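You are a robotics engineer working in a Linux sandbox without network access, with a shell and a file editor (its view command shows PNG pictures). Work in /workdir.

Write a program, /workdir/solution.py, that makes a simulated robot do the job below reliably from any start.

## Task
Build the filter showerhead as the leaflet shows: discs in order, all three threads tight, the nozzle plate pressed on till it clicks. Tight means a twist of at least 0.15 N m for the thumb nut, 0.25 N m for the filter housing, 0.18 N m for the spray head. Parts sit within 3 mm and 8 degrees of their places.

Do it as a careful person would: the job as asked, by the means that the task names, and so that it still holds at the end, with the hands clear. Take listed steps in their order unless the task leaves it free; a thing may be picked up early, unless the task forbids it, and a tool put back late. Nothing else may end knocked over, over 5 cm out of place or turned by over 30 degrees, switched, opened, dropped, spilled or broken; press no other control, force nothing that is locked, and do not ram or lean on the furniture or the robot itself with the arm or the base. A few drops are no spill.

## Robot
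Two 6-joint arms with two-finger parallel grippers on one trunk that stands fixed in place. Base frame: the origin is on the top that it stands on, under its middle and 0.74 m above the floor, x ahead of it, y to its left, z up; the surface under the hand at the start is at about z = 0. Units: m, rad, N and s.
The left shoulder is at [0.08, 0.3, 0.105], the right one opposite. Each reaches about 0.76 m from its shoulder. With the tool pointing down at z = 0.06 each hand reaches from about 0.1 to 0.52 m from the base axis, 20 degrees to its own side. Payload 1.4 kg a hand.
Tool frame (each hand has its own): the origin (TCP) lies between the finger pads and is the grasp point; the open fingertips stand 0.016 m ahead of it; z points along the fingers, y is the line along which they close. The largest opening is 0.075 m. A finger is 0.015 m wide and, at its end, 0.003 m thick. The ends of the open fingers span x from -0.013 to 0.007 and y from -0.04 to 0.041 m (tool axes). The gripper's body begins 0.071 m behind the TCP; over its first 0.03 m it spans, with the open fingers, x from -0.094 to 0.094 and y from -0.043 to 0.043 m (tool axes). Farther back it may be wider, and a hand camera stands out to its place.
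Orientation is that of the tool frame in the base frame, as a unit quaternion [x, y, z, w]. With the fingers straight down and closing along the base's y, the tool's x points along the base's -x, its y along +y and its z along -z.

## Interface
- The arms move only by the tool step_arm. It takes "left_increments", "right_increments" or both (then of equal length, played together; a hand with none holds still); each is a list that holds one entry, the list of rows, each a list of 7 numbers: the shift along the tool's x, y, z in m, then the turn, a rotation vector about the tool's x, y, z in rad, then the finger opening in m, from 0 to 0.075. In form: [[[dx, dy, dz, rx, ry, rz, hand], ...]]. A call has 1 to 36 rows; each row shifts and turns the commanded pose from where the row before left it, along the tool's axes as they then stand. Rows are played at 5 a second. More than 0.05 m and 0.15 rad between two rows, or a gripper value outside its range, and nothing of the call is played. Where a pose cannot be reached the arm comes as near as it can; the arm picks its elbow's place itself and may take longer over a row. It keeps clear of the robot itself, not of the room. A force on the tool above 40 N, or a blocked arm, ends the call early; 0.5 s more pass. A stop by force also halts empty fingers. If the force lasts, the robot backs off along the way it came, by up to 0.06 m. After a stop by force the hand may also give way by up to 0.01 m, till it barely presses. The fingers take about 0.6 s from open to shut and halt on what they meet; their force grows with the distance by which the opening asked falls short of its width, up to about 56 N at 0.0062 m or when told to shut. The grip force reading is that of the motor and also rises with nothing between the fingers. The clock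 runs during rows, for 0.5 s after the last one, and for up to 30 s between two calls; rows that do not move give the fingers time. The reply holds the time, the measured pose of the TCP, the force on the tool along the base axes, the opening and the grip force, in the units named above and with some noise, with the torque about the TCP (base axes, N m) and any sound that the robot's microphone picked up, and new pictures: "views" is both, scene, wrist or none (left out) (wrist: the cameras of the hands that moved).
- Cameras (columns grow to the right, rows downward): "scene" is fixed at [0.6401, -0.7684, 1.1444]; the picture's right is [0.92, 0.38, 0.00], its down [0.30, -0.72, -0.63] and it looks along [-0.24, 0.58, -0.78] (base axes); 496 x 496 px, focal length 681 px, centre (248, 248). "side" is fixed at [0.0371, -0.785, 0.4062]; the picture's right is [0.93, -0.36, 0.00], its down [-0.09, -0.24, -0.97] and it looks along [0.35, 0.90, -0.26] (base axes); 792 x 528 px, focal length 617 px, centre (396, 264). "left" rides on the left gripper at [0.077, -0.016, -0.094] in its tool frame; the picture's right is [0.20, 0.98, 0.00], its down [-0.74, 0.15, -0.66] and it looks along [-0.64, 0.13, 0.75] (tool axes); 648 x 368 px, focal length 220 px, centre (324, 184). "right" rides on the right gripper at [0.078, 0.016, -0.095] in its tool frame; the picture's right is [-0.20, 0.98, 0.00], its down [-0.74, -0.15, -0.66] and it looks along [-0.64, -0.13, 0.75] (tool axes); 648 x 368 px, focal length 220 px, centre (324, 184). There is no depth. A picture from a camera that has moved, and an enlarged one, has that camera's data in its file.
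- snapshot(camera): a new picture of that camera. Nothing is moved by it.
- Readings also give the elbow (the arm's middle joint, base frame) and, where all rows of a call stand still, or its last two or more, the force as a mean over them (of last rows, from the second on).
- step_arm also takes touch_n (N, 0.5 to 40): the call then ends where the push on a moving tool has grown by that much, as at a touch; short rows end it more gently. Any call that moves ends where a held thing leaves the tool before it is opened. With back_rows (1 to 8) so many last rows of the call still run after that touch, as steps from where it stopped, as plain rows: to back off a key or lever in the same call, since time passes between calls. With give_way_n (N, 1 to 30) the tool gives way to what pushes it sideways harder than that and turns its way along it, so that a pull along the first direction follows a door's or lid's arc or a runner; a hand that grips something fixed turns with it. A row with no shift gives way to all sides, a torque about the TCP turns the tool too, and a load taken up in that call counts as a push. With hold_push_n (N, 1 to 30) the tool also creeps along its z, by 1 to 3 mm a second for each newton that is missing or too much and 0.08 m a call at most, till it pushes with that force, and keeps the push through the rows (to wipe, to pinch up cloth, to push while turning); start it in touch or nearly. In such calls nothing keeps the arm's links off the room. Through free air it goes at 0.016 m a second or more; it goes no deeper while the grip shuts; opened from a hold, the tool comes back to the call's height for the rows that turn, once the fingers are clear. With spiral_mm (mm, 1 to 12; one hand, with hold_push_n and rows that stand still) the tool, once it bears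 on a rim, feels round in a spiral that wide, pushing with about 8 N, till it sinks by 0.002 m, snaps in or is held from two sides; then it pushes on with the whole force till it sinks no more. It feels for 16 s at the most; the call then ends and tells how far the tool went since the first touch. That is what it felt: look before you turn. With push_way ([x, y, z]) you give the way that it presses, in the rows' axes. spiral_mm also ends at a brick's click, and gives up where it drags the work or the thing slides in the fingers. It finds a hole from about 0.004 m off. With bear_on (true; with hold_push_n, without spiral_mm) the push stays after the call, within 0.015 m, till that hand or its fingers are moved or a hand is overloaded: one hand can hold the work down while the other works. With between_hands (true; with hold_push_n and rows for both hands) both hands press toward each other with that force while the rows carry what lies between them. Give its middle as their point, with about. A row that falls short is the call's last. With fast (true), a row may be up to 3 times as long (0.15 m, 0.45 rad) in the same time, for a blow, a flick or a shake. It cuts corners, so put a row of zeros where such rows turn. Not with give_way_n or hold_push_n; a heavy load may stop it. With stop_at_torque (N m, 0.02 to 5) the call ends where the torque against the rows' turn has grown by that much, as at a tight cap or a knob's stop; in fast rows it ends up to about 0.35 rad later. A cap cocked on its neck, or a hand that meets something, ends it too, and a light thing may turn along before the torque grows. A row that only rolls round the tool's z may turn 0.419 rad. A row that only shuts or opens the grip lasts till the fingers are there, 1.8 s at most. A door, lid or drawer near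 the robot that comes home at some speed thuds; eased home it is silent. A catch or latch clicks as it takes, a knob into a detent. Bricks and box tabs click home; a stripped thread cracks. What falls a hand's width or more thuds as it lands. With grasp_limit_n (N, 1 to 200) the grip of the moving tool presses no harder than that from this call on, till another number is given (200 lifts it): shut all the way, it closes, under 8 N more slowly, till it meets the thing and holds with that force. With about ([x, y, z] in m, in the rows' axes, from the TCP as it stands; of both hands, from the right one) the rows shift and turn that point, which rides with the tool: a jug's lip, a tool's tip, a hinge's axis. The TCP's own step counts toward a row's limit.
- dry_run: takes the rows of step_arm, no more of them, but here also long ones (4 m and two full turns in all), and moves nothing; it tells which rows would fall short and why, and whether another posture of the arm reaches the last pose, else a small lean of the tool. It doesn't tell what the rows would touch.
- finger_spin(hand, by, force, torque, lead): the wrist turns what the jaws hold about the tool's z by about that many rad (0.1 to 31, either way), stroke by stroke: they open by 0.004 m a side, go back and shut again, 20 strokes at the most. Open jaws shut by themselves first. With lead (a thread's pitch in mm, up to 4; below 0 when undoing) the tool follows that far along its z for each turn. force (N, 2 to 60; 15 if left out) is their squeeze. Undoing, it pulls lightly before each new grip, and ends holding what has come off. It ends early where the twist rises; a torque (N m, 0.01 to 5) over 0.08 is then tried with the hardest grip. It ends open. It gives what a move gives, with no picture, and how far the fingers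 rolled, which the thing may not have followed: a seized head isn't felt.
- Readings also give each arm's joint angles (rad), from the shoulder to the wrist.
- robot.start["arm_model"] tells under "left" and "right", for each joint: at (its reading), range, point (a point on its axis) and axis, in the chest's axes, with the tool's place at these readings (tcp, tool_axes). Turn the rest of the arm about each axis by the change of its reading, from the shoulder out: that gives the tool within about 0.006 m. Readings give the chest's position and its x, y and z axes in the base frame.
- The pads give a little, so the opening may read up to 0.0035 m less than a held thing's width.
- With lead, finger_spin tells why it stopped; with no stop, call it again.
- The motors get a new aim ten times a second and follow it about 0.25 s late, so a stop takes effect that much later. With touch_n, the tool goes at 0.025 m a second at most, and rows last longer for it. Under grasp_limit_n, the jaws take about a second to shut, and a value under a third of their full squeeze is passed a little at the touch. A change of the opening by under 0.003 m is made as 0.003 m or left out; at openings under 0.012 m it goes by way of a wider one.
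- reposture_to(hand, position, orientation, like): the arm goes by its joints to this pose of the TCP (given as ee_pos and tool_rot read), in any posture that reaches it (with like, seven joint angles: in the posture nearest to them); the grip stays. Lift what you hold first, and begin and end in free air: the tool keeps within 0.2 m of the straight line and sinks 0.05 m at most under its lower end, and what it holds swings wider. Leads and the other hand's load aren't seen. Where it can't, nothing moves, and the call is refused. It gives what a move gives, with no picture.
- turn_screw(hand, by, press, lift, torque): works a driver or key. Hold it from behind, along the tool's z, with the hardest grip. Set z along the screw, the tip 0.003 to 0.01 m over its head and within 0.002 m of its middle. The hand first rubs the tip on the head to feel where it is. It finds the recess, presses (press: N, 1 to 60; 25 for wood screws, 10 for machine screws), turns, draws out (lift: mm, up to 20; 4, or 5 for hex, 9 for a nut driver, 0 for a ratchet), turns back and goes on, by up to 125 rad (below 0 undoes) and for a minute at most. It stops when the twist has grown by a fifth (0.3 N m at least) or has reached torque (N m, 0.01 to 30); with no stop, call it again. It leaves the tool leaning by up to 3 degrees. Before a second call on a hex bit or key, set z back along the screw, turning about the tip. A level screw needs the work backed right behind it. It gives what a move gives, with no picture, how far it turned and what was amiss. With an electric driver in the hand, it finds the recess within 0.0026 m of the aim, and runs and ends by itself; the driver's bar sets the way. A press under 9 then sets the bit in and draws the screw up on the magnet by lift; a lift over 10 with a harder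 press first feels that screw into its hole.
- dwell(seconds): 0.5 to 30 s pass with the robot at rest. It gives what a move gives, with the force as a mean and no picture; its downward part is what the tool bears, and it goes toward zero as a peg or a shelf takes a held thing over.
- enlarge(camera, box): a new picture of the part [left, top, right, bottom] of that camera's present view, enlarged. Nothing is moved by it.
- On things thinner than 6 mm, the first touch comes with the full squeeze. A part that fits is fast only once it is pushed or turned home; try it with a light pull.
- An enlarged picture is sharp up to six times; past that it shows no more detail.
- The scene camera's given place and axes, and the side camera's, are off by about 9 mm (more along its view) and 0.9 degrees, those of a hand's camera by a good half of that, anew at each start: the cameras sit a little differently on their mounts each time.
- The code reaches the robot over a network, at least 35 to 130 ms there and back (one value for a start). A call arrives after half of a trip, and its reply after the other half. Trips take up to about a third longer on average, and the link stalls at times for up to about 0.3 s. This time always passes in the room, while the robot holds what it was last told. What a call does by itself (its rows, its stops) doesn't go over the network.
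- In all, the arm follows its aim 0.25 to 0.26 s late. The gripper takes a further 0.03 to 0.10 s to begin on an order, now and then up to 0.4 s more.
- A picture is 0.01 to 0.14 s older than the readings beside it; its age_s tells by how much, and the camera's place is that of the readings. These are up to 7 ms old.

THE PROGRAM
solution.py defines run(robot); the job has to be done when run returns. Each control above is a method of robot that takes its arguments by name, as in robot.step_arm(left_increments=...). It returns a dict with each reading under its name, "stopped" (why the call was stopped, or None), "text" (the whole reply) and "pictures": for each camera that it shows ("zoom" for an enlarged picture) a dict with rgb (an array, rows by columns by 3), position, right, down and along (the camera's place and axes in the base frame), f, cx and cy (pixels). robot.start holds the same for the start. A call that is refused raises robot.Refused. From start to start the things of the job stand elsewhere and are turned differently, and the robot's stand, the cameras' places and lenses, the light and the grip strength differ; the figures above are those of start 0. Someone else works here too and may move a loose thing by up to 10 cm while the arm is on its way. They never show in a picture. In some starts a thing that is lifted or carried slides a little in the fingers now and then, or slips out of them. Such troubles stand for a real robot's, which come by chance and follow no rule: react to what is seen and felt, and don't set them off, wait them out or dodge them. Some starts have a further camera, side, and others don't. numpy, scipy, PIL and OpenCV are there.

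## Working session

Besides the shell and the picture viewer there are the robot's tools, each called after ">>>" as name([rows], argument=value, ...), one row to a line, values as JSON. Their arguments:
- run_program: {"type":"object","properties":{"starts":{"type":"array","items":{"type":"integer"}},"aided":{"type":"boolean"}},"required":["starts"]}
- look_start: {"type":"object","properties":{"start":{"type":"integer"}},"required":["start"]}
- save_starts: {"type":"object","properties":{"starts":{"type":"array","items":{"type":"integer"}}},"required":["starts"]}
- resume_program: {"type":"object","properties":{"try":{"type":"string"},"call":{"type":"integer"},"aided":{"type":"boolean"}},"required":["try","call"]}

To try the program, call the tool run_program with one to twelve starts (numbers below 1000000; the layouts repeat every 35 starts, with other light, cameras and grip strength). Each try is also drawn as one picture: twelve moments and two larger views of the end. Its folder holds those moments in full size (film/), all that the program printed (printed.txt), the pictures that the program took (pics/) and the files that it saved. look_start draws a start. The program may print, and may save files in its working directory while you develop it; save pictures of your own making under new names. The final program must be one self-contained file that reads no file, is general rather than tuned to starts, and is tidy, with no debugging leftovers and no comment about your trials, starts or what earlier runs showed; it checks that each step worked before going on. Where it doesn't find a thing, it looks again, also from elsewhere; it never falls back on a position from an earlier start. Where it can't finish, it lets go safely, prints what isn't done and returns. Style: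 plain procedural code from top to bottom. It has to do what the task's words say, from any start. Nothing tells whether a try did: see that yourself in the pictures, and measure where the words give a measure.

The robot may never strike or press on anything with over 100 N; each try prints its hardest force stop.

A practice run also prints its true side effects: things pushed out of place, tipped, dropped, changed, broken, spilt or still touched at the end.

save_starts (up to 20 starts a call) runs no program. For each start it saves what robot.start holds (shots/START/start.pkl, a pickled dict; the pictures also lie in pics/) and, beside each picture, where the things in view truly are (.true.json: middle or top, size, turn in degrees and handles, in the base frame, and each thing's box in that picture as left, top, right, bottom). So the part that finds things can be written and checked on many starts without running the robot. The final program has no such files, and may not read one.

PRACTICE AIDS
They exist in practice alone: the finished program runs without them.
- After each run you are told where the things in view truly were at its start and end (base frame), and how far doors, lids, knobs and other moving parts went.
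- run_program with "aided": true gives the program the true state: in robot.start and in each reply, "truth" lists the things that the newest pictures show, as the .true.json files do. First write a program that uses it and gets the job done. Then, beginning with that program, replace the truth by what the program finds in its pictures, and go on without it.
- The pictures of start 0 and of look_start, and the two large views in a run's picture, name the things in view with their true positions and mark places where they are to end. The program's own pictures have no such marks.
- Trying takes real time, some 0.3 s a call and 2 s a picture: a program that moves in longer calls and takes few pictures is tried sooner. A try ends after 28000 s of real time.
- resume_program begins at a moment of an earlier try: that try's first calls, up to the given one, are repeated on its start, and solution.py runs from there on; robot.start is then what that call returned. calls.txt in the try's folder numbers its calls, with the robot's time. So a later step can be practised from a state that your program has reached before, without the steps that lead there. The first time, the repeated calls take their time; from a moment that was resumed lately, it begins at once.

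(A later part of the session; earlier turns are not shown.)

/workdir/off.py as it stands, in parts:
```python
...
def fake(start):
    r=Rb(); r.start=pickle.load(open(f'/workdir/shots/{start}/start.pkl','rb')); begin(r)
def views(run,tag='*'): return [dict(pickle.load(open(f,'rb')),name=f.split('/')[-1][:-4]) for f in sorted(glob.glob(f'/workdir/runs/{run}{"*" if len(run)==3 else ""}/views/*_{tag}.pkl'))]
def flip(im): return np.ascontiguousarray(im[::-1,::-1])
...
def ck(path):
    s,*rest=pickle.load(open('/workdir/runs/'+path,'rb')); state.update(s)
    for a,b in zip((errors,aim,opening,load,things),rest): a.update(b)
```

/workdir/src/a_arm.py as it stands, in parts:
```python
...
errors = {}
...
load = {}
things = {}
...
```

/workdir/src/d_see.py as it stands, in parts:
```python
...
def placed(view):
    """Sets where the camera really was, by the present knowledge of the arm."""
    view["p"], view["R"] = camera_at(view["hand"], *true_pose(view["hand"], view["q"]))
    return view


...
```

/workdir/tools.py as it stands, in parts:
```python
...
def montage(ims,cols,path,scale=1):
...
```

```bash
cd /workdir; cat src/h_find.py src/i_parts.py src/dev.py
```

```text
# ---------------------------------------------------------------- finding things by their colours

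def hoop(radius, z, count=12):
    angle = np.linspace(0, 2 * np.pi, count, endpoint=False) + 100 * radius
    return np.c_[radius * np.cos(angle), radius * np.sin(angle), np.full(count, z)] / 1000


def dots(xs, ys, z):
    return np.array([(x, y, z) for x in xs for y in ys]) / 1000


def fringe(x, y, z):
    return np.vstack([dots((-x, x), (-0.7 * y, 0, 0.7 * y), z), dots((-0.8 * x, -0.3 * x, 0.3 * x, 0.8 * x), (-y, y), z)])


def patch(colour, radius, z, hole=True):
    """The marks of a round patch: its colour inside the rim, not outside or in its hole, and table around it."""
    return [(np.vstack([hoop(0.6 * radius, z, 6), hoop(0.85 * radius, z)]), colour, 0.8 if hole else 0.5),
            (hoop(1.2 * radius + 2, z), colour, -0.8), (hoop(2, z - 2, 3), colour, -0.3 if hole else 0.3),
            (hoop(1.2 * radius + 12, 0, 8), "table", 0.2)]


# What each kind of thing shows as it lies about: points (mm), their colour and their weight.
MARKS = {
    "pale": patch("pale", 23, 10), "copper": patch("yellow", 23, 13), "carbon": patch("black", 23, 13),
    "clay": patch("orange", 23, 13), "zeolite": patch("green", 23, 13), "nut": patch("blue", 14, 11),
    "plate": patch("pale", 29, 13, False), "head": patch("pale", 25, 62, False),
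    "limiter": [(hoop(3, 14, 6), "yellow", 0.8), (hoop(13, 12, 6), "yellow", -1), (hoop(16, 5, 6), "table", 0.2)],
    "seal": [(hoop(27.5, 20, 24), "red", 1.3), (hoop(20, 20), "red", -1)],
    "washer": [(hoop(8.7, 20), "black", 1.5), (hoop(15, 20), "black", -1), (hoop(22, 8), "wood", 0.3)],
    "board": [(np.vstack([fringe(66, 36, 8), dots((20,), (-20, 20), 8)]), "wood", 0.7), (fringe(75, 45, 8), "wood", -0.7),
              (hoop(27.5, 20) - [0.024, 0, 0], "red", 0.4)],
    "block": [(fringe(46, 36, 28), "wood", 0.5), (hoop(17, 74), "pale", 0.3),
              (np.vstack([fringe(47, 37, 15), dots((-65, -57, 57, 65), (-6, 6), 2)]), "table", -0.5),
              (np.vstack([dots((-63, 63), (-32, -22, 22, 32), 0), dots((-40, -15, 15, 40), (-52, 52), 10)]), "table", 0.7)],
    "housing": [(dots((-35, -15, 5, 25, 40), (-29, 29), 29), "edge", 0.5),
                (np.vstack([dots((-65, -48, 50), (-20, 20), 50), dots((-65, -48, 50), (0,), 58)]), "edge", 0.4),
                (np.vstack([dots((-61, -53, 49), (-14, 0, 14), 55), dots((58,), (0,), 36)]), "table", -0.7),
                (np.vstack([dots((-50, -20, 10, 40), (-43, 43), 29), dots((-15, 0, 15), (-10, 10), 40)]), "edge", -0.5),
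                (np.vstack([dots((-50, -20, 10, 40), (-45, 45), 29), dots((63,), (-24, 24), 29)]), "table", 0.7)],
    "leaflet": [(np.vstack([dots(range(-195, 200, 39), (-95 + z / 2,), z) for z in (20, 100, 200)]), "pale", 0.3),
                (np.vstack([dots(range(-175, 180, 25), (-95 + z / 2,), z) for z in (45, 110, 175)]), "edge", 0.6),
                (dots(range(-195, 200, 39), (-115,), 0), "table", 0.3), (dots((-225, 225), (-95, -80, -65), 0), "table", 0.3)],
}


def tipped(poses):
    """The axes of poses given as x, y, z, a tilt about x and y, and a turn about z."""
    return rot(poses[..., 3:] * [1, 1, 0]) @ turn(2, poses[..., 5])


def likeness(kind, views, poses):
    """How well a kind of thing at each of these poses explains the views; about 1 at best."""
    if len(poses) > 5000:
        return np.concatenate([likeness(kind, views, some) for some in np.array_split(poses, len(poses) // 5000 + 1)])
    score, axes = 0, np.swapaxes(tipped(poses), 1, 2)
    for points, colour, weight in MARKS[kind]:
        places = poses[:, None, :3] + points @ axes
        total = sum(sample(painted(view, colour), project(view, places)) for view in views)
        score = score + weight * (total[..., 0] / (total[..., 1] + 0.1)).mean(-1)
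    return score


def improve(kind, views, start, spread, count=150):
    """The best pose near this one and its likeness, by ever closer trials."""
    dice, best = np.random.RandomState(0), start[None]
    for shrink in 0.7 ** np.arange(7):
        poses = np.vstack([best, best[dice.randint(len(best), size=count)] + shrink * dice.randn(count, 6) * spread])
        scores = likeness(kind, views, poses)
        best = poses[np.argsort(-scores)[:count // 20]]
    return best[0], scores.max()


def candidates(kind, views, middle, reach, posts, count):
    """The likeliest poses for a kind of thing within reach of a point, clear of the posts."""
    size = norm(MARKS[kind][0][0][:, :2]).max()
    step, turns = np.clip(size / 4, 0.003, 0.04), 24 if size > 0.04 else 1
    places = np.stack(np.meshgrid(*[np.arange(-reach, reach, step)] * 2), -1).reshape(-1, 2)
    places = places[norm(places) < reach] + middle[:2]
    places = places[beside(places, posts).min(1) > min(size / 2, 0.015)]
    poses = np.vstack([np.c_[places, np.zeros((len(places), 3)), np.full(len(places), yaw)] for yaw in np.arange(turns) * 2 * np.pi / turns])
    scores, found = likeness(kind, views, poses), []
    for _ in range(min(count, len(poses))):
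        best = poses[scores.argmax()]
        scores[(norm(poses[:, :2] - best[:2]) < 0.03) & (np.cos(poses[:, 5] - best[5]) > 0.7)] = -9
        found.append(improve(kind, views, best, np.array([step / 2, step / 2, 0, 0, 0, 0.15 * (turns > 1)])))
    return found


# ---------------------------------------------------------------- the parts

def profile(*rows):
    """Radius and height (mm) along the side of a round body, and whether a rim shows there."""
    return np.array(rows, float) * [0.001, 0.001, 1]


def drum(radius, height):
    return profile((0, 0, 0), (radius, 0, 1), (radius, height, 1), (0, height, 0))


def band(inner, outer, height):
    return profile((inner, 0, 1), (outer, 0, 1), (outer, height, 1), (inner, height, 1), (inner, 0, 0))


DISC, MESH = drum(22.8, 13), drum(22.8, 8)

# The marks by which each thing is found, and its shape.
KINDS = {
    "leaflet": ("leaflet", None), "board": ("board", None),
    "stand": ("block", profile((0, 52, 0), (31, 52, 1), (31, 60, 1), (24.3, 60, 0), (24.3, 73, 0), (23, 74, 1), (5, 74, 0),
                               (5, 154, 0), (5, 166, 0), (4, 168, 1), (0, 168, 0))),
    "copper disc": ("copper", DISC), "clay disc": ("clay", DISC), "zeolite disc": ("zeolite", DISC),
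    "carbon disc": ("carbon", DISC), "thumb nut": ("nut", drum(14, 13)),
    "first mesh": ("pale", MESH), "second mesh": ("pale", MESH), "calcium disc": ("pale", DISC),
    "spray head": ("head", profile((0, 0, 0), (15.6, 0, 1), (15.6, 24.7, 0), (29, 43.5, 0), (29, 53.5, 1), (25, 53.5, 0),
                                   (25, 60.8, 0), (23.8, 62, 1), (0, 62, 0))),
    "nozzle plate": ("plate", profile((0, 0, 0), (29, 0, 1), (29, 10.5, 1), (27, 12.5, 0), (0, 12.5, 0))),
    "flow limiter": ("limiter", profile((0, 0, 0), (5.2, 0, 0), (6.5, 1, 1), (6.5, 18.5, 1), (5.2, 20, 1), (0, 20, 0))),
    "housing": ("housing", profile((0, 0, 0), (29, 0, 1), (29, 17, 1), (29, 113, 1), (29, 116, 1), (10, 116, 0), (10, 131, 1), (0, 131, 0))),
    "seal": ("seal", band(25, 29, 4.1)), "washer": ("washer", band(7.1, 10.4, 4.1)),
}


def thing_at(name, pose):
    """A thing lying at a pose of its marks; its play says how far it may be from there sideways, in height and in tilt."""
    axes = tipped(pose)
    thing = {"name": name, "shape": KINDS[name][1], "p": pose[:3], "axis": axes[:, 2], "yaw": pose[5], "play": (0.01, 0.001, 0)}
    if name == "housing":
        thing.update(p=pose[:3] + axes @ [-0.0655, 0, 0.029], axis=axes[:, 0], play=(0.01, 0.002, 0.05))
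    elif name in ("seal", "washer"):
        thing.update(p=pose[:3] + 0.0175 * axes[:, 2], play=(0.005, 0.003, 0.2))
    return thing


def middle_of(thing):
    return thing["p"] + (0 if thing["shape"] is None else thing["axis"] * thing["shape"][:, 1].max() / 2)


def note(thing):
    """Enters a thing, with the room that it takes, among those that are known."""
    name, p, yaw = thing["name"], thing["p"], thing["yaw"]
    if name == "leaflet":
        posts = [post(p + turn(2, yaw) @ [0, y, 0], 0, top, (0.215, 0.1 - top / 3), yaw) for y, top in ((0.012, 0.04), (0.02, 0.1), (0.03, 0.16), (0.04, 0.22), (0.05, 0.28))]
    elif name == "board":
        posts = [post(p, 0, 0.008, (0.07, 0.04), yaw), post(p + turn(2, yaw) @ [-0.024, 0, 0], 0, 0.017, (0.015, 0.034), yaw),
                 post(p + turn(2, yaw) @ [0.046, 0, 0], 0, 0.017, (0.006, 0.006), yaw)]
    elif name == "stand":
        posts = [post(p, 0, 0.031, (0.051, 0.041), yaw), post(p, 0, 0.006, (0.071, 0.012), yaw), post(p, 0.031, 0.075), post(p, 0.005, 0.168)]
    elif name == "housing":
        yaw = np.arctan2(thing["axis"][1], thing["axis"][0])
        posts = [post(middle_of(thing), 0, top, (0.066, half), yaw) for half, top in ((0.029, 0.044), (0.02, 0.058))]
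    else:
        radius, height = thing["shape"][:, :2].max(0)
        posts = [post(middle_of(thing), radius, p[2] + height + radius * norm(thing["axis"][:2]))]
    things[name] = dict(thing, posts=posts)


def spot(name, views, middle=np.array([0.35, 0.05]), reach=0.62):
    """The thing where it fits these views best, and how sure that is; 1 is a clear sight."""
    kind, shape = KINDS[name]
    posts = obstacles(*things) if kind in ("seal", "washer") else obstacles(name)
    best = None, 0
    for pose, like in candidates(kind, views, middle, reach, posts, 12 if kind in ("housing", "block") else 3):
        if kind in ("seal", "washer"):
            pose, like = improve(kind, views, pose, np.array([0.004, 0.004, 0.002, 0.3, 0.3, 0]), 400)
        thing = thing_at(name, pose)
        sure = like if shape is None else 0.6 * like + refine([thing], views, (5, 3, 2, 1))[0]
        if kind == "block":
            turns = np.c_[np.tile([*thing["p"], 0, 0], (60, 1)), np.radians(np.arange(0, 180, 3))]
            thing["yaw"] = turns[likeness(kind, views, turns).argmax(), 5]
        if sure > best[1]:
            best = thing, sure
    return best


# ---------------------------------------------------------------- looking over the table

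SURVEY = np.array([[-0.3, -0.3, 1.7, 1.3, 0.3, -1.1], [0, -0.3, 1.8, 1.2, 0.5, -1.7], [0.2, -0.2, 1.4, 1.4, 0.6, -1.9],
                   [1, -0.1, 1.7, 1.4, 1, -1.2], [1.1, -0.5, 1.9, 1.3, 0.4, -1.8], [0.4, -0.5, 1.8, 1.3, 0.2, -1.2],
                   [-0.2, -0.45, 1.8, 1.35, 0, 0], [-0.6, -0.4, 1.8, 1.3, -0.4, 1.4]])


def sweep(hand):
    """Pictures of the table from high postures."""
    views = []
    for q in SURVEY:
        travel(hand, q * [SIDE[hand], 1, 1, 1, SIDE[hand], SIDE[hand]])
        views.append(snapshot(hand))
    travel(hand, REST)
    return views


def identify(views):
    """Calibrates the arms on the views and finds everything in them."""
    calibrate_roughly(views)
    for name in KINDS:
        if name == "spray head":
            discs = [thing for thing in things.values() if thing["shape"] is not None]
            refine(discs, views, (3, 2, 1), arms=True)
            pale = sorted(discs[-3:], key=lambda thing: thing["p"][2] + thing["shape"][-1, 1])
            for thing, called in zip(pale, ("first mesh", "second mesh", "calcium disc")):
                thing.update(name=called, shape=KINDS[called][1], p=thing["p"] * [1, 1, 0])
            for thing in discs:
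                note(thing)
        near = (things["board"]["p"], 0.08) if name in ("seal", "washer") else (np.array([0.35, 0.05]), 0.85 if name == "leaflet" else 0.62)
        thing, sure = spot(name, views, *near)
        thing["sure"] = sure
        note(thing)


def look_at(hand, point, tilt=0.3, distance=0.2, swing=0.0, slant=-0.25):
    """Takes a hand's camera to where it sees a point about as asked; tells whether there is such a place.

    The swing is counted from the way the arm reaches out, the slant from the middle of the picture toward the fingers."""
    wishes = np.stack(np.meshgrid(np.arange(-1.8, 1.81, 0.15), np.arange(-0.6, 0.61, 0.15), (1, 1.2, 1.45)), -1).reshape(-1, 3)
    axes = tool_axes(bearing(hand, point) + swing + wishes[:, 0], tilt + wishes[:, 1])
    offset, camera = camera_at(hand, np.zeros(3), axes)
    q = joints_for(hand, point - offset - unit(camera @ [0, slant, 1]) * distance * wishes[:, 2:], axes)
    cost = norm(wishes * [1, 1.5, 1.5] - [0, 0, 1.5])
    cost[(slack(q) < 0.08) | (clearance(hand, q, obstacles(), opening[hand], load[hand]) < 0.02)] = np.inf
    if np.isfinite(cost.min()):
        travel(hand, q[cost.argmin()])
    return np.isfinite(cost.min())


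def survey():
    for hand in SIDE:
        follow(hand, np.linspace(joints(hand), REST, 9)[1:])
    views = []
    for hand in SIDE:
        views += sweep(hand)
        find_cast(views[-len(SURVEY):])
        find_tips(views[-len(SURVEY):])
    identify(views)
    for hand in SIDE:
        for tilt, swing in ((0.4, -0.7), (0.8, 0), (0.5, 0.7)):
            if look_at(hand, things["stand"]["p"] + [0, 0, 0.11], tilt, 0.22, swing, 0):
                views += [close_up(hand, things["stand"]["p"] + [0, 0, 0.11], 0.065), snapshot(hand)]
        travel(hand, REST)
    firm = [things[name] for name in KINDS if KINDS[name][0] in ("block", "pale", "copper", "clay", "zeolite", "carbon", "nut")]
    refine(firm, views, (4, 3, 2, 1, 1), arms=True)
    for thing in firm:
        note(thing)
    return views


# ---- development only
import pickle, time, os
np.set_printoptions(precision=4,suppress=True,linewidth=200)
rad=np.radians
LOG=[]
_command=command
def command(name,**kw):
    r=_command(name,**kw); state['n']=state.get('n',0)+1
    LOG.append((state['n'],name,kw,{k:v for k,v in r.items() if k not in('pictures','truth')}))
    if r.get('stopped'): print('STOP',state['n'],r['stopped'])
    for l in r["text"].split("\n") if name!="dry_run" and not r.get("stopped") else []:
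        if 'sound' in l or 'heard' in l or 'reach' in l or 'commanded' in l: print('  TEXT',state['n'],l[:250])
    for t in r.get('truth',[]) or []: state.setdefault('truth',{})[t['name']]=t
    return r
def dev_init(robot):
    state.update(robot=robot,reply=robot.start)
    for h in SIDE:
        errors[h]=USUAL.copy(); aim[h]=(reading(h,'ee_pos'),Rotation.from_quat(reading(h,'tool_rot')).as_matrix()); opening[h]=WIDE; load[h]=()
def checkpoint(tag):
    for h in SIDE: state['tips',h]=({k:x for k,x in state['tips',h][0].items() if k in('hand','q','gap','f','c')},state['tips',h][1])
    state['reply']={k:v for k,v in state['reply'].items() if k!='pictures'}; pickle.dump(({k:v for k,v in state.items() if k not in('robot',)},errors,aim,opening,load,things),open(f'ck_{tag}.pkl','wb')); print('checkpoint',tag,'call',state['n'],'t',state['reply']['t'])
def restore(robot,path):
    s,*rest=pickle.load(open('/workdir/runs/'+path,'rb')); state.update(s,robot=robot)
    for a,b in zip((errors,aim,opening,load,things),rest): a.update(b)
    if 'reply' not in s: command('dwell',seconds=0.5)
def status(h):
    e=inverse(h,*aim[h])-joints(h)
    return f"n{state['n']} p {np.round(pose(h)[0]*1000,1)} e {np.round(e*1000).astype(int)} F {reading(h,'ft_force')} M {reading(h,'moment')} w {width(h)} g {reading(h,'grasp_force')}"
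def keep(tag,v):
    os.makedirs('views',exist_ok=True); pickle.dump(dict({k:x for k,x in v.items() if k in('hand','other','q','gap','f','c','rgb','p','R')},truth=state.get('truth')),open(f'views/{state["n"]:04d}_{tag}.pkl','wb')); return v
TN={'first mesh':'mesh','second mesh':'mesh','housing':'filter housing','seal':'housing seal','washer':'rubber','copper disc':'copper','clay disc':'clay','zeolite disc':'zeo','carbon disc':'carb','calcium disc':'calc'}
def brief(): print(' '.join(f"{n[:4]}:{t.get('sure',0)*100:.0f}{np.round(middle_of(t)*1000).astype(int)}".replace('  ',' ') for n,t in things.items()))
```

```bash
cd /workdir; cat off.py; cat e10.py; cat x0.py; cat e8.py; cat tf.py
```

```text
import pickle,sys,numpy as np,glob
exec(''.join(open(f).read() for f in sorted(glob.glob('/workdir/src/[a-z]_*.py'))+['/workdir/src/dev.py']))
from tools import montage
class Rb: pass
def fake(start):
    r=Rb(); r.start=pickle.load(open(f'/workdir/shots/{start}/start.pkl','rb')); begin(r)
def views(run,tag='*'): return [dict(pickle.load(open(f,'rb')),name=f.split('/')[-1][:-4]) for f in sorted(glob.glob(f'/workdir/runs/{run}{"*" if len(run)==3 else ""}/views/*_{tag}.pkl'))]
def flip(im): return np.ascontiguousarray(im[::-1,::-1])
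def draw(v,X,col=(255,0,0),im=None,k=1):
    if im is None: im=cv2.resize(v['rgb'],None,fx=k,fy=k,interpolation=cv2.INTER_CUBIC)
    for u in (project(v,X)+0.5)*k-0.5:
        if abs(u).max()<5000: cv2.circle(im,tuple(np.round(u*16).astype(int)),8,col,-1,cv2.LINE_AA,4)
    return im
def gridpic(v,o,ax,r,z0,z1,s=0.0001,every=0.005):
    ax=np.array(ax,float); u=unit(np.cross(ax,v['p']-o))
    a,z=np.meshgrid(np.arange(-r,r,s),np.arange(z1,z0,-s)); m=project(v,o+a[...,None]*u+z[...,None]*ax).astype(np.float32)
    im=cv2.remap(v['rgb'],m,None,2)
    for k in range(int(np.ceil(z0/every)),int(z1/every)+1):
        i=min(im.shape[0]-1,int(round((z1-k*every)/s))); im[i,::5]=(255,0,0); cv2.putText(im,str(round(k*every*1000)),(0,i),0,0.4,(255,255,0))
    for k in range(-int(r/every),int(r/every)+1): im[::5,min(im.shape[1]-1,int(round((r+k*every)/s)))]=(255,0,0)
    return im
def bundle(V,shapefn,d0,p0,ax0=UP,sp=(0.01,0.01,1e-5),sa=1e-5,sd=0.002,reaches=(12,8,5,3,2,1.5,1.5),group=None,sv=(0.001,0.003)):
    """dims d (mm), pose, per-view perturbation"""
    d0=np.array(d0,float); n=len(d0); group=group or list(range(len(V))); G=max(group)+1
    sig=np.r_[np.ones(n)*sd*1000,sp,[sa]*3,np.tile([sv[0]]*3+[sv[1]]*3,G)]; x=np.zeros(len(sig))
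    def un(x):
        y=x*sig; W=[dict(v,p=v['p']+y[n+6+6*g:n+9+6*g],R=rot(y[n+9+6*g:n+12+6*g])@v['R']) for v,g in zip(V,group)]
        return d0+y[:n],np.array(p0)+y[n:n+3],rot(y[n+3:n+6]),W
    def sh(d): return np.array(shapefn(*d),float)*[0.001,0.001,1]
    for v in V: soft(v)
    for w in reaches:
        d,p,A,W=un(x); S=sh(d); M=[]
        for v in W:
            ax=A@ax0; P,nr=contour(v,S,p,ax); E,wt=edges(v,project(v,p+P),nr,w)
            z=P@ax; rad_=P-z[:,None]*ax; r=norm(rad_); rz=np.c_[r,z]
            a,b=S[:-1,:2],S[1:,:2]; t=np.clip(((rz[:,None]-a)*(b-a)).sum(-1)/(((b-a)**2).sum(-1)+1e-14),0,1); k=norm(a+t[...,None]*(b-a)-rz[:,None]).argmin(1)
            M.append((unit(rad_)@A,k,t[np.arange(len(k)),k],nr,E,wt))
        def f(x):
            d,p,A,W=un(x); S=sh(d); out=[]
            for v,(u,k,t,nr,E,wt) in zip(W,M):
                rz=S[k,:2]+t[:,None]*(S[k+1,:2]-S[k,:2]); X=p+(u*rz[:,:1]+rz[:,1:]*ax0)@A.T
                out.append(((project(v,X)-E)*nr).sum(1)*wt)
            return np.r_[np.concatenate(out),0.3*np.repeat(x,10)]
        r=least_squares(f,x,loss='cauchy',f_scale=max(0.6,w/4),max_nfev=15); x=r.x
    d,p,A,W=un(x); print('dims',np.round(d,2),'p',np.round(p*1000,1),'ax',np.round(A@ax0,3),'res',np.median(abs(r.fun)).round(2))
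    return d,p,A@ax0,W,[flip(draw(v,p+contour(v,sh(d),p,A@ax0)[0])) for v in W]
def top(v,c,z,r=0.07,s=0.0004):
    x,y=np.meshgrid(np.arange(-r,r,s),np.arange(r,-r,-s)); m=project(v,np.stack([x+c[0],y+c[1],0*x+z],-1)).astype(np.float32); im=cv2.remap(v['rgb'],m,None,2)
    k=int(0.01/s+.5); im[::k,::3]=255; im[::3,::k]=255
    return im
STARTS=[0,3,6,8,12,13,16,20,24,29,30,33]
WORLD=pickle.load(open('/workdir/W.pkl','rb'))
def survey_views(s,tag='wide'):
    fake(s); V=views(f'020_start{s}',tag)
    for v in V: v.setdefault('other',REST); placed(v)
    if tag=='wide':
        for h in SIDE: find_cast([v for v in V if v['hand']==h])
    return V

def rough_views(s):
    V=survey_views(s); e,off=pickle.load(open('/workdir/rough.pkl','rb'))[s]; errors.update(e)
    for h in SIDE: find_tips([v for v in V if v['hand']==h])
    for v in V: placed(v)
    return V,[dict(t,centre=np.array(t['centre'])+[*off,0]) for t in WORLD[s%35]]

def fine_views(s):
    V,T=rough_views(s); e,th=pickle.load(open(f'/workdir/fine{s}.pkl','rb')); errors.update(e)
    for v in V: placed(v)
    G=np.array([t['p'][:2] for t in th[:-1]]); TT=np.array([t['centre'][:2] for t in T]); d=G[:,None]-TT; off=np.median(d[np.arange(len(G)),norm(d).argmin(1)],0)
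    return V,[dict(t,centre=t['centre']+[*off,0]) for t in T],th
def ck(path):
    s,*rest=pickle.load(open('/workdir/runs/'+path,'rb')); state.update(s)
    for a,b in zip((errors,aim,opening,load,things),rest): a.update(b)
def run(robot):
    begin(robot); state['n']=0
    V=survey(); brief(); print({h:np.round((errors[h]-USUAL)/SPREAD,1) for h in SIDE}); checkpoint('survey')
    for i,v in enumerate(V): n=state['n']; state['n']=i; keep('survey',v); state['n']=n
    del V
    for name,h,r in (('housing','right',0.07),('spray head','right',0.04),('nozzle plate','right',0.035),('flow limiter','right',0.015),('washer','right',0.015),('seal','right',0.035),('thumb nut','left',0.02),('copper disc','left',0.025),('calcium disc','left',0.025)):
        X=middle_of(things[name])
        for tilt,sw in ((-0.3,0),(0.6,-0.9),(0.6,0.9)):
            if look_at(h,X,tilt,0.17+r,sw): keep(name.split()[-1]+name[0],close_up(h,X,r))
        if name=='seal': travel(h,REST)
    for h in SIDE:
        travel(h,SURVEY[2]*[SIDE[h],1,1,1,SIDE[h],SIDE[h]])
        for g in (0.075,0.05,0.03,0.012):
            fingers(h,g); send(h,still(h,3)); keep('gap',snapshot(h))
        fingers(h,WIDE); travel(h,REST)
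ST=np.array([0.4097,-0.0497,0]); CORNER=np.array([0.007,0,0.016])
def tr(name):
    r=command('step_arm',left_increments=[still('left',1)],views='both'); return [t for t in r['truth'] if t['name']==name]
def show(name,h=None):
    for t in tr(name):
        s=f"{name} {np.round((np.array(t['centre'])-ST)*1000).astype(int)} tilt {t['tilt']} yaw {t['yaw']} size {t['size']}"
        if h: p,R=pose(h); s+=f" inhand {np.round((t['centre']-p)@R*1000,1)}"
        print(s)
def xpick(h,key,c,dia,zc,tilt,force,lead=0.001,heads=None,to=0):
    state['cyls'].pop(key,None); posts=obstacles(); best=None; gap=min(WIDE,dia+0.018)
    for da in (range(-90,91,10) if heads is None else heads):
        R=tool_axes(bearing(h,np.array(c))+rad(da) if heads is None else da,tilt); p=np.array([c[0],c[1],zc])-R@CORNER+lead*unit(R[:,2]*[1,1,0])
        Q=joints_for(h,p+np.array([[0,0,0],[0,0,0.03],[0,0,0.07]]),np.array([R]*3))
        sc=min(slack(Q).min()/0.3,clearance(h,Q,posts,gap,table=False).min()/0.02,1)-abs(da)/1000
        if best is None or sc>best[0]: best=sc,p,R,Q
    sc,p,R,Q=best; print('pick',key,round(sc,2)); opening[h]=gap
    travel(h,Q[2]); keep('pre_'+key,close_up(h,np.array(c),dia*0.8)); glide(h,p+[0,0,0.012],R); settle(h,p+[0,0,0.012],R,0.001); glide(h,p,R,step=0.004); settle(h,p,R,0.0008,4)
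    fingers(h,to,force); send(h,still(h,3)); print(' grip',status(h)); p,R=pose(h)
    off=(np.array(c)-p)@R; off[1]=0; state['held']=off,R[2].copy()
    glide(h,p+[0,0,0.07],R); load[h]=([(*off,dia/2)],)
def over(h,z,heading,tilt):
    R=tool_axes(heading,tilt); return ST+[0,0,z]-R@state['held'][0],R
def observe(h,z,tag,r=0.035,tilt=45):
    o=OTHER[h]; X=ST+[0,0,z]; look(o,X,tilt,0.2,0,up=0.1); keep(tag+'_own',close_up(h,X,r)); keep(tag+'_obs',close_up(o,X,r))
def release(h,dia):
    fingers(h,min(WIDE,dia+0.016)); load[h]=(); p,R=pose(h); glide(h,p-0.06*unit(R[:,2]*[1,1,0])+[0,0,0.02],R)
def disc(h,key,name,c,th,zc,seat,force=15,dia=0.046):
    tilt=rad(42); xpick(h,key,c,dia,zc,tilt,force)
    al=bearing(h,ST); p,R=over(h,0.174+th/2,al,tilt); travel(h,joints_for(h,p,R)); settle(h,p,R); observe(h,0.175,key[:6]); show(name,h)
    if seat:
        p,R=over(h,seat+th/2-0.001,al,tilt); glide(h,p,R,step=0.004); print(status(h)); release(h,dia); show(name)
def run(robot):
    restore(robot,'014_start0/ck_a.pkl'); T={t['name']:t for t in pickle.load(open('/workdir/T0.pkl','rb'))}
    h='right'; tilt=rad(50); xpick(h,'housing seal',T['housing seal']['centre'],0.059,0.011,tilt,200,heads=[0.],to=0.052); show('housing seal',h)
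    al=bearing(h,ST); p,R=over(h,0.18,al,tilt); travel(h,joints_for(h,p,R)); settle(h,p,R); observe(h,0.175,'seal'); show('housing seal',h)
    if width(h)<0.04: return
    p,R=over(h,0.084,al,tilt); glide(h,p,R,step=0.008); settle(h,p,R); print(status(h)); fingers(h,0.057); print(status(h)); observe(h,0.075,'seal2',0.04); show('housing seal',h)
    p,R=over(h,0.068,al,tilt); glide(h,p,R,step=0.002); print(status(h)); observe(h,0.07,'seal3',0.04); show('housing seal',h)
    release(h,0.059); show('housing seal'); travel(h,REST); travel('left',REST); checkpoint('seal')
    disc('left','mesh screen2','mesh screen',[0.247,0.054,0.004],0.008,-0.0005,0.074); z=0.082
    for n in ('copper','calcium','carbon','clay','zeolite'):
        n+=' filter disc'; travel('right',REST); disc('left',n,n,T[n]['centre'],0.013,0.001,z); z+=0.013
    travel('left',REST); disc('right','mesh screen','mesh screen',[0.548,-0.107,0.004],0.008,-0.0005,z); travel('right',REST); checkpoint('discs')
    disc('left','thumb nut','thumb nut',T['thumb nut']['centre'],0.013,0.001,0,dia=0.028); checkpoint('nut')
from off import *
import time
TN={'first mesh':'mesh','second mesh':'mesh','housing':'filter housing','seal':'housing seal','washer':'rubber','copper disc':'copper','clay disc':'clay','zeolite disc':'zeo','carbon disc':'carb','calcium disc':'calc'}
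def report(s,T):
    D={}
    for n,t in things.items():
        P=[np.array(x['centre']) for x in T if x['name'].startswith(TN.get(n,n))]
        if P: D[n]=min((middle_of(t)-x for x in P),key=lambda d:norm(d[:2]))
    off=np.median(list(D.values()),0)*[1,1,0]
    return f'{s} '+' '.join(f"{n[:4]}:{t.get('sure',0)*100:.0f}"+(f"({norm((D[n]-off)[:2])*1000:.0f})" if n in D else f"[{np.degrees(t['yaw'])%180:.0f}]")+(f"t{np.degrees(np.arccos(t['axis'][2])):.0f}" if n in('seal','washer') else '') for n,t in things.items())
if __name__=='__main__':
  for s in map(int,sys.argv[1:]):
    things.clear(); V=survey_views(s); t0=time.time()
    for h in SIDE: find_tips([v for v in V if v['hand']==h])
    identify(V); print(report(s,WORLD[s%35]),round(time.time()-t0),flush=True)
    pickle.dump((dict(errors),dict(things)),open(f'id{s}.pkl','wb'))
```

View /workdir/start0/pics/000_scene.png

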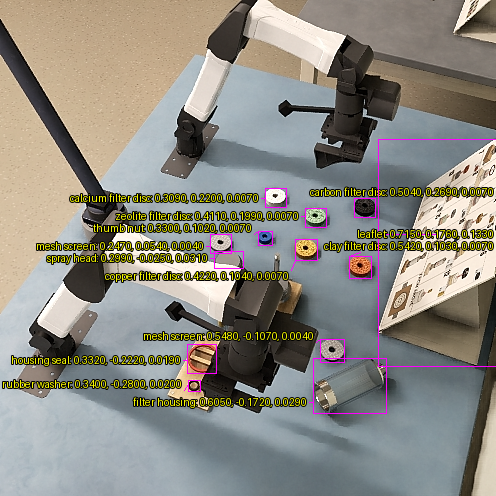

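```bash
cd /workdir; python3 -c "
import json
t=json.load(open('shots/0/pics/000_scene.true.json')) if __import__('os').path.exists('shots/0/pics/000_scene.true.json') else None
print(json.dumps(t)[:5000])
"; ls shots/0 shots/0/pics; ls runs/021_start0 runs/021_start0/views
```

```text
{"time_s": 0.0, "things": [{"name": "housing seal", "centre": [0.332, -0.222, 0.019], "size": [0.059, 0.059, 0.005], "yaw": -85.0, "tilt": 1, "foot_top_z": [0.016, 0.023], "box": [187, 344, 216, 373]}, {"name": "mesh screen", "centre": [0.548, -0.107, 0.004], "size": [0.046, 0.046, 0.008], "yaw": 136.0, "tilt": 0, "foot_top_z": [0.0, 0.008], "box": [320, 339, 344, 362]}, {"name": "copper filter disc", "centre": [0.422, 0.104, 0.007], "size": [0.046, 0.046, 0.013], "yaw": -140.0, "tilt": 0, "foot_top_z": [0.0, 0.013], "box": [295, 239, 317, 260]}, {"name": "calcium filter disc", "centre": [0.309, 0.22, 0.007], "size": [0.046, 0.046, 0.013], "yaw": 124.0, "tilt": 0, "foot_top_z": [0.0, 0.013], "box": [265, 188, 286, 207]}, {"name": "carbon filter disc", "centre": [0.504, 0.269, 0.007], "size": [0.046, 0.046, 0.013], "yaw": 155.0, "tilt": 0, "foot_top_z": [0.0, 0.013], "box": [354, 198, 375, 217]}, {"name": "clay filter disc", "centre": [0.542, 0.103, 0.007], "size": [0.046, 0.046, 0.013], "yaw": 165.0, "tilt": 0, "foot_top_z": [0.0, 0.013], "box": [349, 256, 371, 278]}, {"name": "zeolite filter disc", "centre": [0.411, 0.199, 0.007], "size": [0.046, 0.046, 0.013], "yaw": 30.0, "tilt": 0, "foot_top_z": [0.0, 0.013], "box": [305, 208, 326, 227]}, {"name": "mesh screen", "centre": [0.247, 0.054, 0.004], "size": [0.046, 0.046, 0.008], "yaw": -2.0, "tilt": 0, "foot_top_z": [0.0, 0.008], "box": [210, 234, 231, 253]}, {"name": "flow limiter", "centre": [0.33, -0.131, 0.01], "size": [0.013, 0.013,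 0.02], "yaw": 85.0, "tilt": 0, "foot_top_z": [0.0, 0.021]}, {"name": "rubber washer", "centre": [0.34, -0.28, 0.02], "size": [0.021, 0.02, 0.005], "yaw": -90.0, "tilt": 0, "foot_top_z": [0.017, 0.022], "box": [188, 380, 200, 391]}, {"name": "thumb nut", "centre": [0.33, 0.102, 0.007], "size": [0.028, 0.028, 0.013], "yaw": -65.0, "tilt": 0, "foot_top_z": [0.0, 0.013], "box": [258, 231, 272, 245]}, {"name": "filter housing", "centre": [0.605, -0.172, 0.029], "size": [0.058, 0.058, 0.131], "yaw": 79.0, "tilt": 90, "foot_top_z": [0.0, 0.058], "box": [313, 358, 386, 413]}, {"name": "spray head", "centre": [0.299, -0.025, 0.031], "size": [0.058, 0.058, 0.062], "yaw": 76.0, "tilt": 0, "foot_top_z": [0.0, 0.063], "box": [214, 251, 243, 268]}, {"name": "nozzle plate", "centre": [0.427, -0.155, 0.007], "size": [0.058, 0.058, 0.013], "yaw": -76.0, "tilt": 0, "foot_top_z": [0.0, 0.013]}, {"name": "leaflet", "centre": [0.715, 0.176, 0.133], "size": [0.42, 0.193, 0.265], "yaw": -90.0, "tilt": 0, "foot_top_z": [0.0, 0.265], "box": [378, 139, 496, 366]}]}
shots/0:
pics
start.pkl

shots/0/pics:
000_left.json
000_left.png
000_left.true.json
000_right.json
000_right.png
000_right.true.json
000_scene.json
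000_scene.png
000_scene.true.json
000_side.json
000_side.png
000_side.true.json
runs/021_start0:
calls.txt
ck_survey.pkl
film
film.png
pics
printed.txt
solution.py
views

runs/021_start0/views:
0000_survey.pkl
0001_survey.pkl
0002_survey.pkl
0003_survey.pkl
0004_survey.pkl
0005_survey.pkl
0006_survey.pkl
0007_survey.pkl
0008_survey.pkl
0009_survey.pkl
0010_survey.pkl
0011_survey.pkl
0012_survey.pkl
0013_survey.pkl
0014_survey.pkl
0015_survey.pkl
0016_survey.pkl
0017_survey.pkl
0018_survey.pkl
0019_survey.pkl
0020_survey.pkl
0021_survey.pkl
0022_survey.pkl
0023_survey.pkl
0024_survey.pkl
0025_survey.pkl
0026_survey.pkl
0027_survey.pkl
0058_housingh.pkl
0060_housingh.pkl
0062_housingh.pkl
0064_heads.pkl
0066_heads.pkl
0068_heads.pkl
0070_platen.pkl
0072_platen.pkl
0074_platen.pkl
0076_limiterf.pkl
0078_limiterf.pkl
0080_limiterf.pkl
0082_washerw.pkl
0084_washerw.pkl
0086_washerw.pkl
0088_seals.pkl
0090_seals.pkl
0092_seals.pkl
0095_nutt.pkl
0097_nutt.pkl
0099_nutt.pkl
0101_discc.pkl
0103_discc.pkl
0105_discc.pkl
0107_discc.pkl
0109_discc.pkl
0111_discc.pkl
0115_gap.pkl
0118_gap.pkl
0121_gap.pkl
0124_gap.pkl
0130_gap.pkl
0133_gap.pkl
0136_gap.pkl
0139_gap.pkl
```

```bash
cd /workdir; ls pics | head -50; ls runs; cat tools.py; ls runs/00[1-5]*/pics | head -60
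```

```text
m.png
m2.png
scenes0.png
scenes1.png
scenes2.png
002_start1
004_start1
005_start3
005_start6
005_start8
006_start0
007_start0
008_start0
009_start0
009_start13
009_start20
009_start8
010_start13
011_start0
011_start35
012_start0
013_start0
014_start0
015_start0
016_start0
017_start0
018_start0
019_start0
020_start0
020_start12
020_start13
020_start16
020_start20
020_start24
020_start29
020_start3
020_start30
020_start33
020_start6
020_start8
021_start0
022_start0
import numpy as np, cv2, pickle, json
from PIL import Image
def proj(p,X):
    d=np.asarray(X,float)-p['position']
    z=d@p['along']
    return np.stack([p['cx']+p['f']*(d@p['right'])/z,p['cy']+p['f']*(d@p['down'])/z],-1)
def load(i):
    s=pickle.load(open(f'/workdir/shots/{i}/start.pkl','rb'))
    T={}
    for c in s['pictures']:
        for t in json.load(open(f'/workdir/shots/{i}/pics/000_{c}.true.json'))['things']:
            T[(t['name'],tuple(t['centre']))]=t
    return s,list(T.values())
def loadpic(path):
    p=json.load(open(path.replace('.png','.json')))
    p={k:(np.array(v) if isinstance(v,list) else v) for k,v in p.items()}
    p['rgb']=np.array(Image.open(path).convert('RGB'))
    return p
def montage(ims,cols,path,scale=1):
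    h=max(i.shape[0] for i in ims); w=max(i.shape[1] for i in ims)
    rows=(len(ims)+cols-1)//cols
    W=np.zeros((h*rows,w*cols,3),np.uint8)
    for j,i in enumerate(ims):
        if i.ndim==2: i=np.dstack([i]*3)
        W[(j//cols)*h:(j//cols)*h+i.shape[0],(j%cols)*w:(j%cols)*w+i.shape[1]]=i
    if scale!=1: W=cv2.resize(W,None,fx=scale,fy=scale,interpolation=cv2.INTER_AREA if scale<1 else cv2.INTER_CUBIC)
    Image.fromarray(W).save(path)
def ray(p,uv):
    d=p['along']+p['right']*(uv[0]-p['cx'])/p['f']+p['down']*(uv[1]-p['cy'])/p['f']
    return d/np.linalg.norm(d)
def onz(p,uv,z):
    d=ray(p,uv); return p['position']+d*(z-p['position'][2])/d[2]
def tri(obs):
    A=0;b=0
    for p,uv in obs:
        d=ray(p,uv); M=np.eye(3)-np.outer(d,d); A=A+M; b=b+M@p['position']
    return np.linalg.solve(A,b)
runs/002_start1/pics:
000_left.json
000_left.png
000_right.json
000_right.png
000_scene.json
000_scene.png
000_side.json
000_side.png

runs/004_start1/pics:
000_left.json
000_left.png
000_right.json
000_right.png
000_scene.json
000_scene.png
000_side.json
000_side.png
001_zoom.json
001_zoom.png
002_zoom.json
002_zoom.png
003_zoom.json
003_zoom.png
004_zoom.json
004_zoom.png

runs/005_start3/pics:
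000_left.json
000_left.png
000_right.json
000_right.png
000_scene.json
000_scene.png
000_side.json
000_side.png

runs/005_start6/pics:
000_left.json
000_left.png
000_right.json
000_right.png
000_scene.json
000_scene.png
000_side.json
000_side.png
001_zoom.json
001_zoom.png
002_zoom.json
002_zoom.png
003_zoom.json
003_zoom.png
004_zoom.json
004_zoom.png
005_zoom.json
005_zoom.png
006_zoom.json
006_zoom.png
007_zoom.json
```

```bash
cd /workdir; cat > t.py <<'E'
from off import *
fake(0)
V=views('021_start0','housingh')+views('021_start0','heads')
ims=[flip(v['rgb']) for v in V]
im=np.vstack([np.hstack(ims[i:i+2]) for i in (0,2,4)])
cv2.imwrite('m.png',im[...,::-1])
E
python3 t.py
```

```text
(no output)
```

View /workdir/m.png

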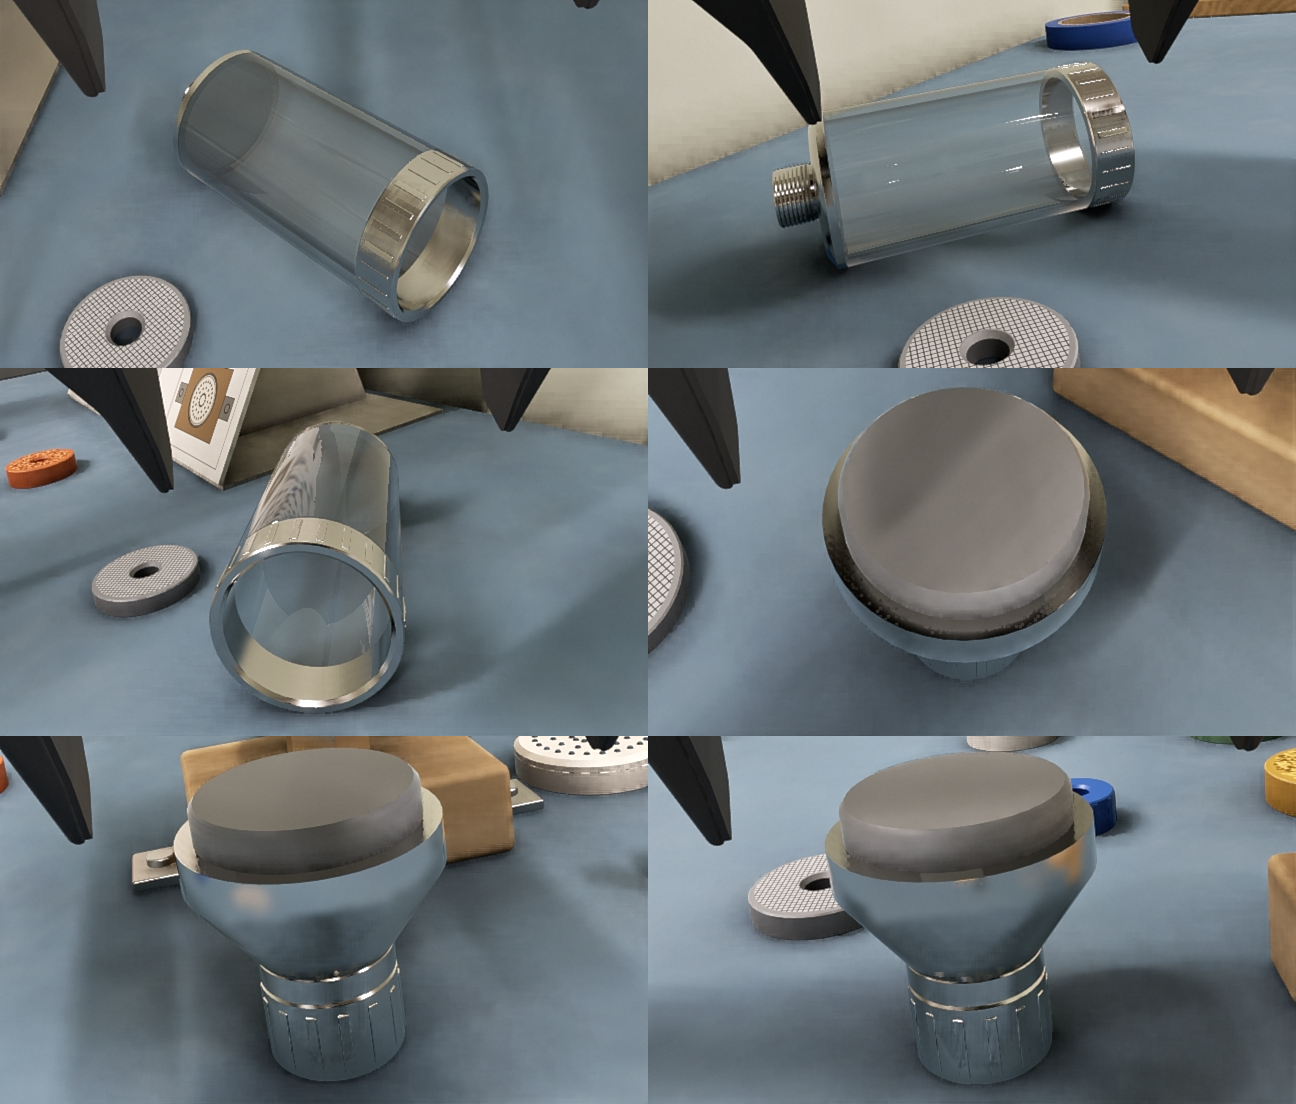

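```bash
cd /workdir; cat > t.py <<'E'
import cv2,numpy as np,glob
fs=sorted(glob.glob('runs/004_start1/pics/*zoom.png'))
ims=[cv2.imread(f) for f in fs]; print([i.shape for i in ims])
from tools import montage
montage([i[...,::-1] for i in ims[:2]],2,'m.png')
E
python3 t.py
```

```text
[(496, 496, 3), (496, 496, 3), (368, 648, 3), (528, 792, 3)]
```

View /workdir/m.png

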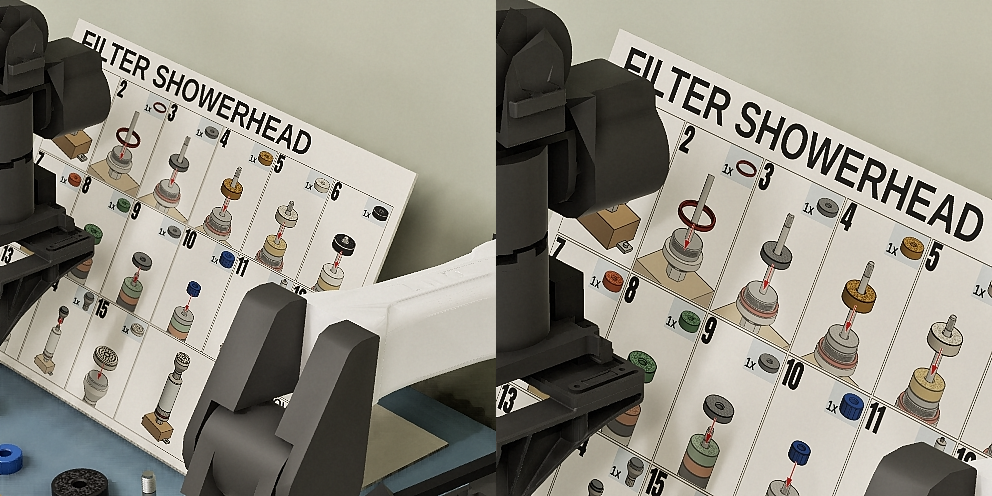

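```bash
cd /workdir; cat > t.py <<'E'
from off import *
fake(0); ck('021_start0/ck_survey.pkl'); e,th=pickle.load(open('all0.pkl','rb')); errors.update(e)
if isinstance(th,dict): things.update(th)
else: things.update({t['name']:t for t in th})
ims=[]
for tag,name,r,z0,z1 in (('nutt','thumb nut',0.018,-0.003,0.017),('discc','copper disc',0.026,-0.003,0.017),('seals','seal',0.032,-0.005,0.01)):
    V=[placed(v) for v in views('021_start0',tag)]
    ims+=[flip(v['rgb']) for v in V[:2]]
V=[placed(v) for v in views('021_start0','limiterf')+views('021_start0','washerw')]
ims+=[flip(V[i]['rgb']) for i in (0,1,3,4)]
V=[placed(v) for v in views('021_start0','platen')]
ims+=[flip(V[i]['rgb']) for i in (0,1)]
montage(ims,4,'m.png',0.62)
E
python3 t.py
```

```text
(no output)
```

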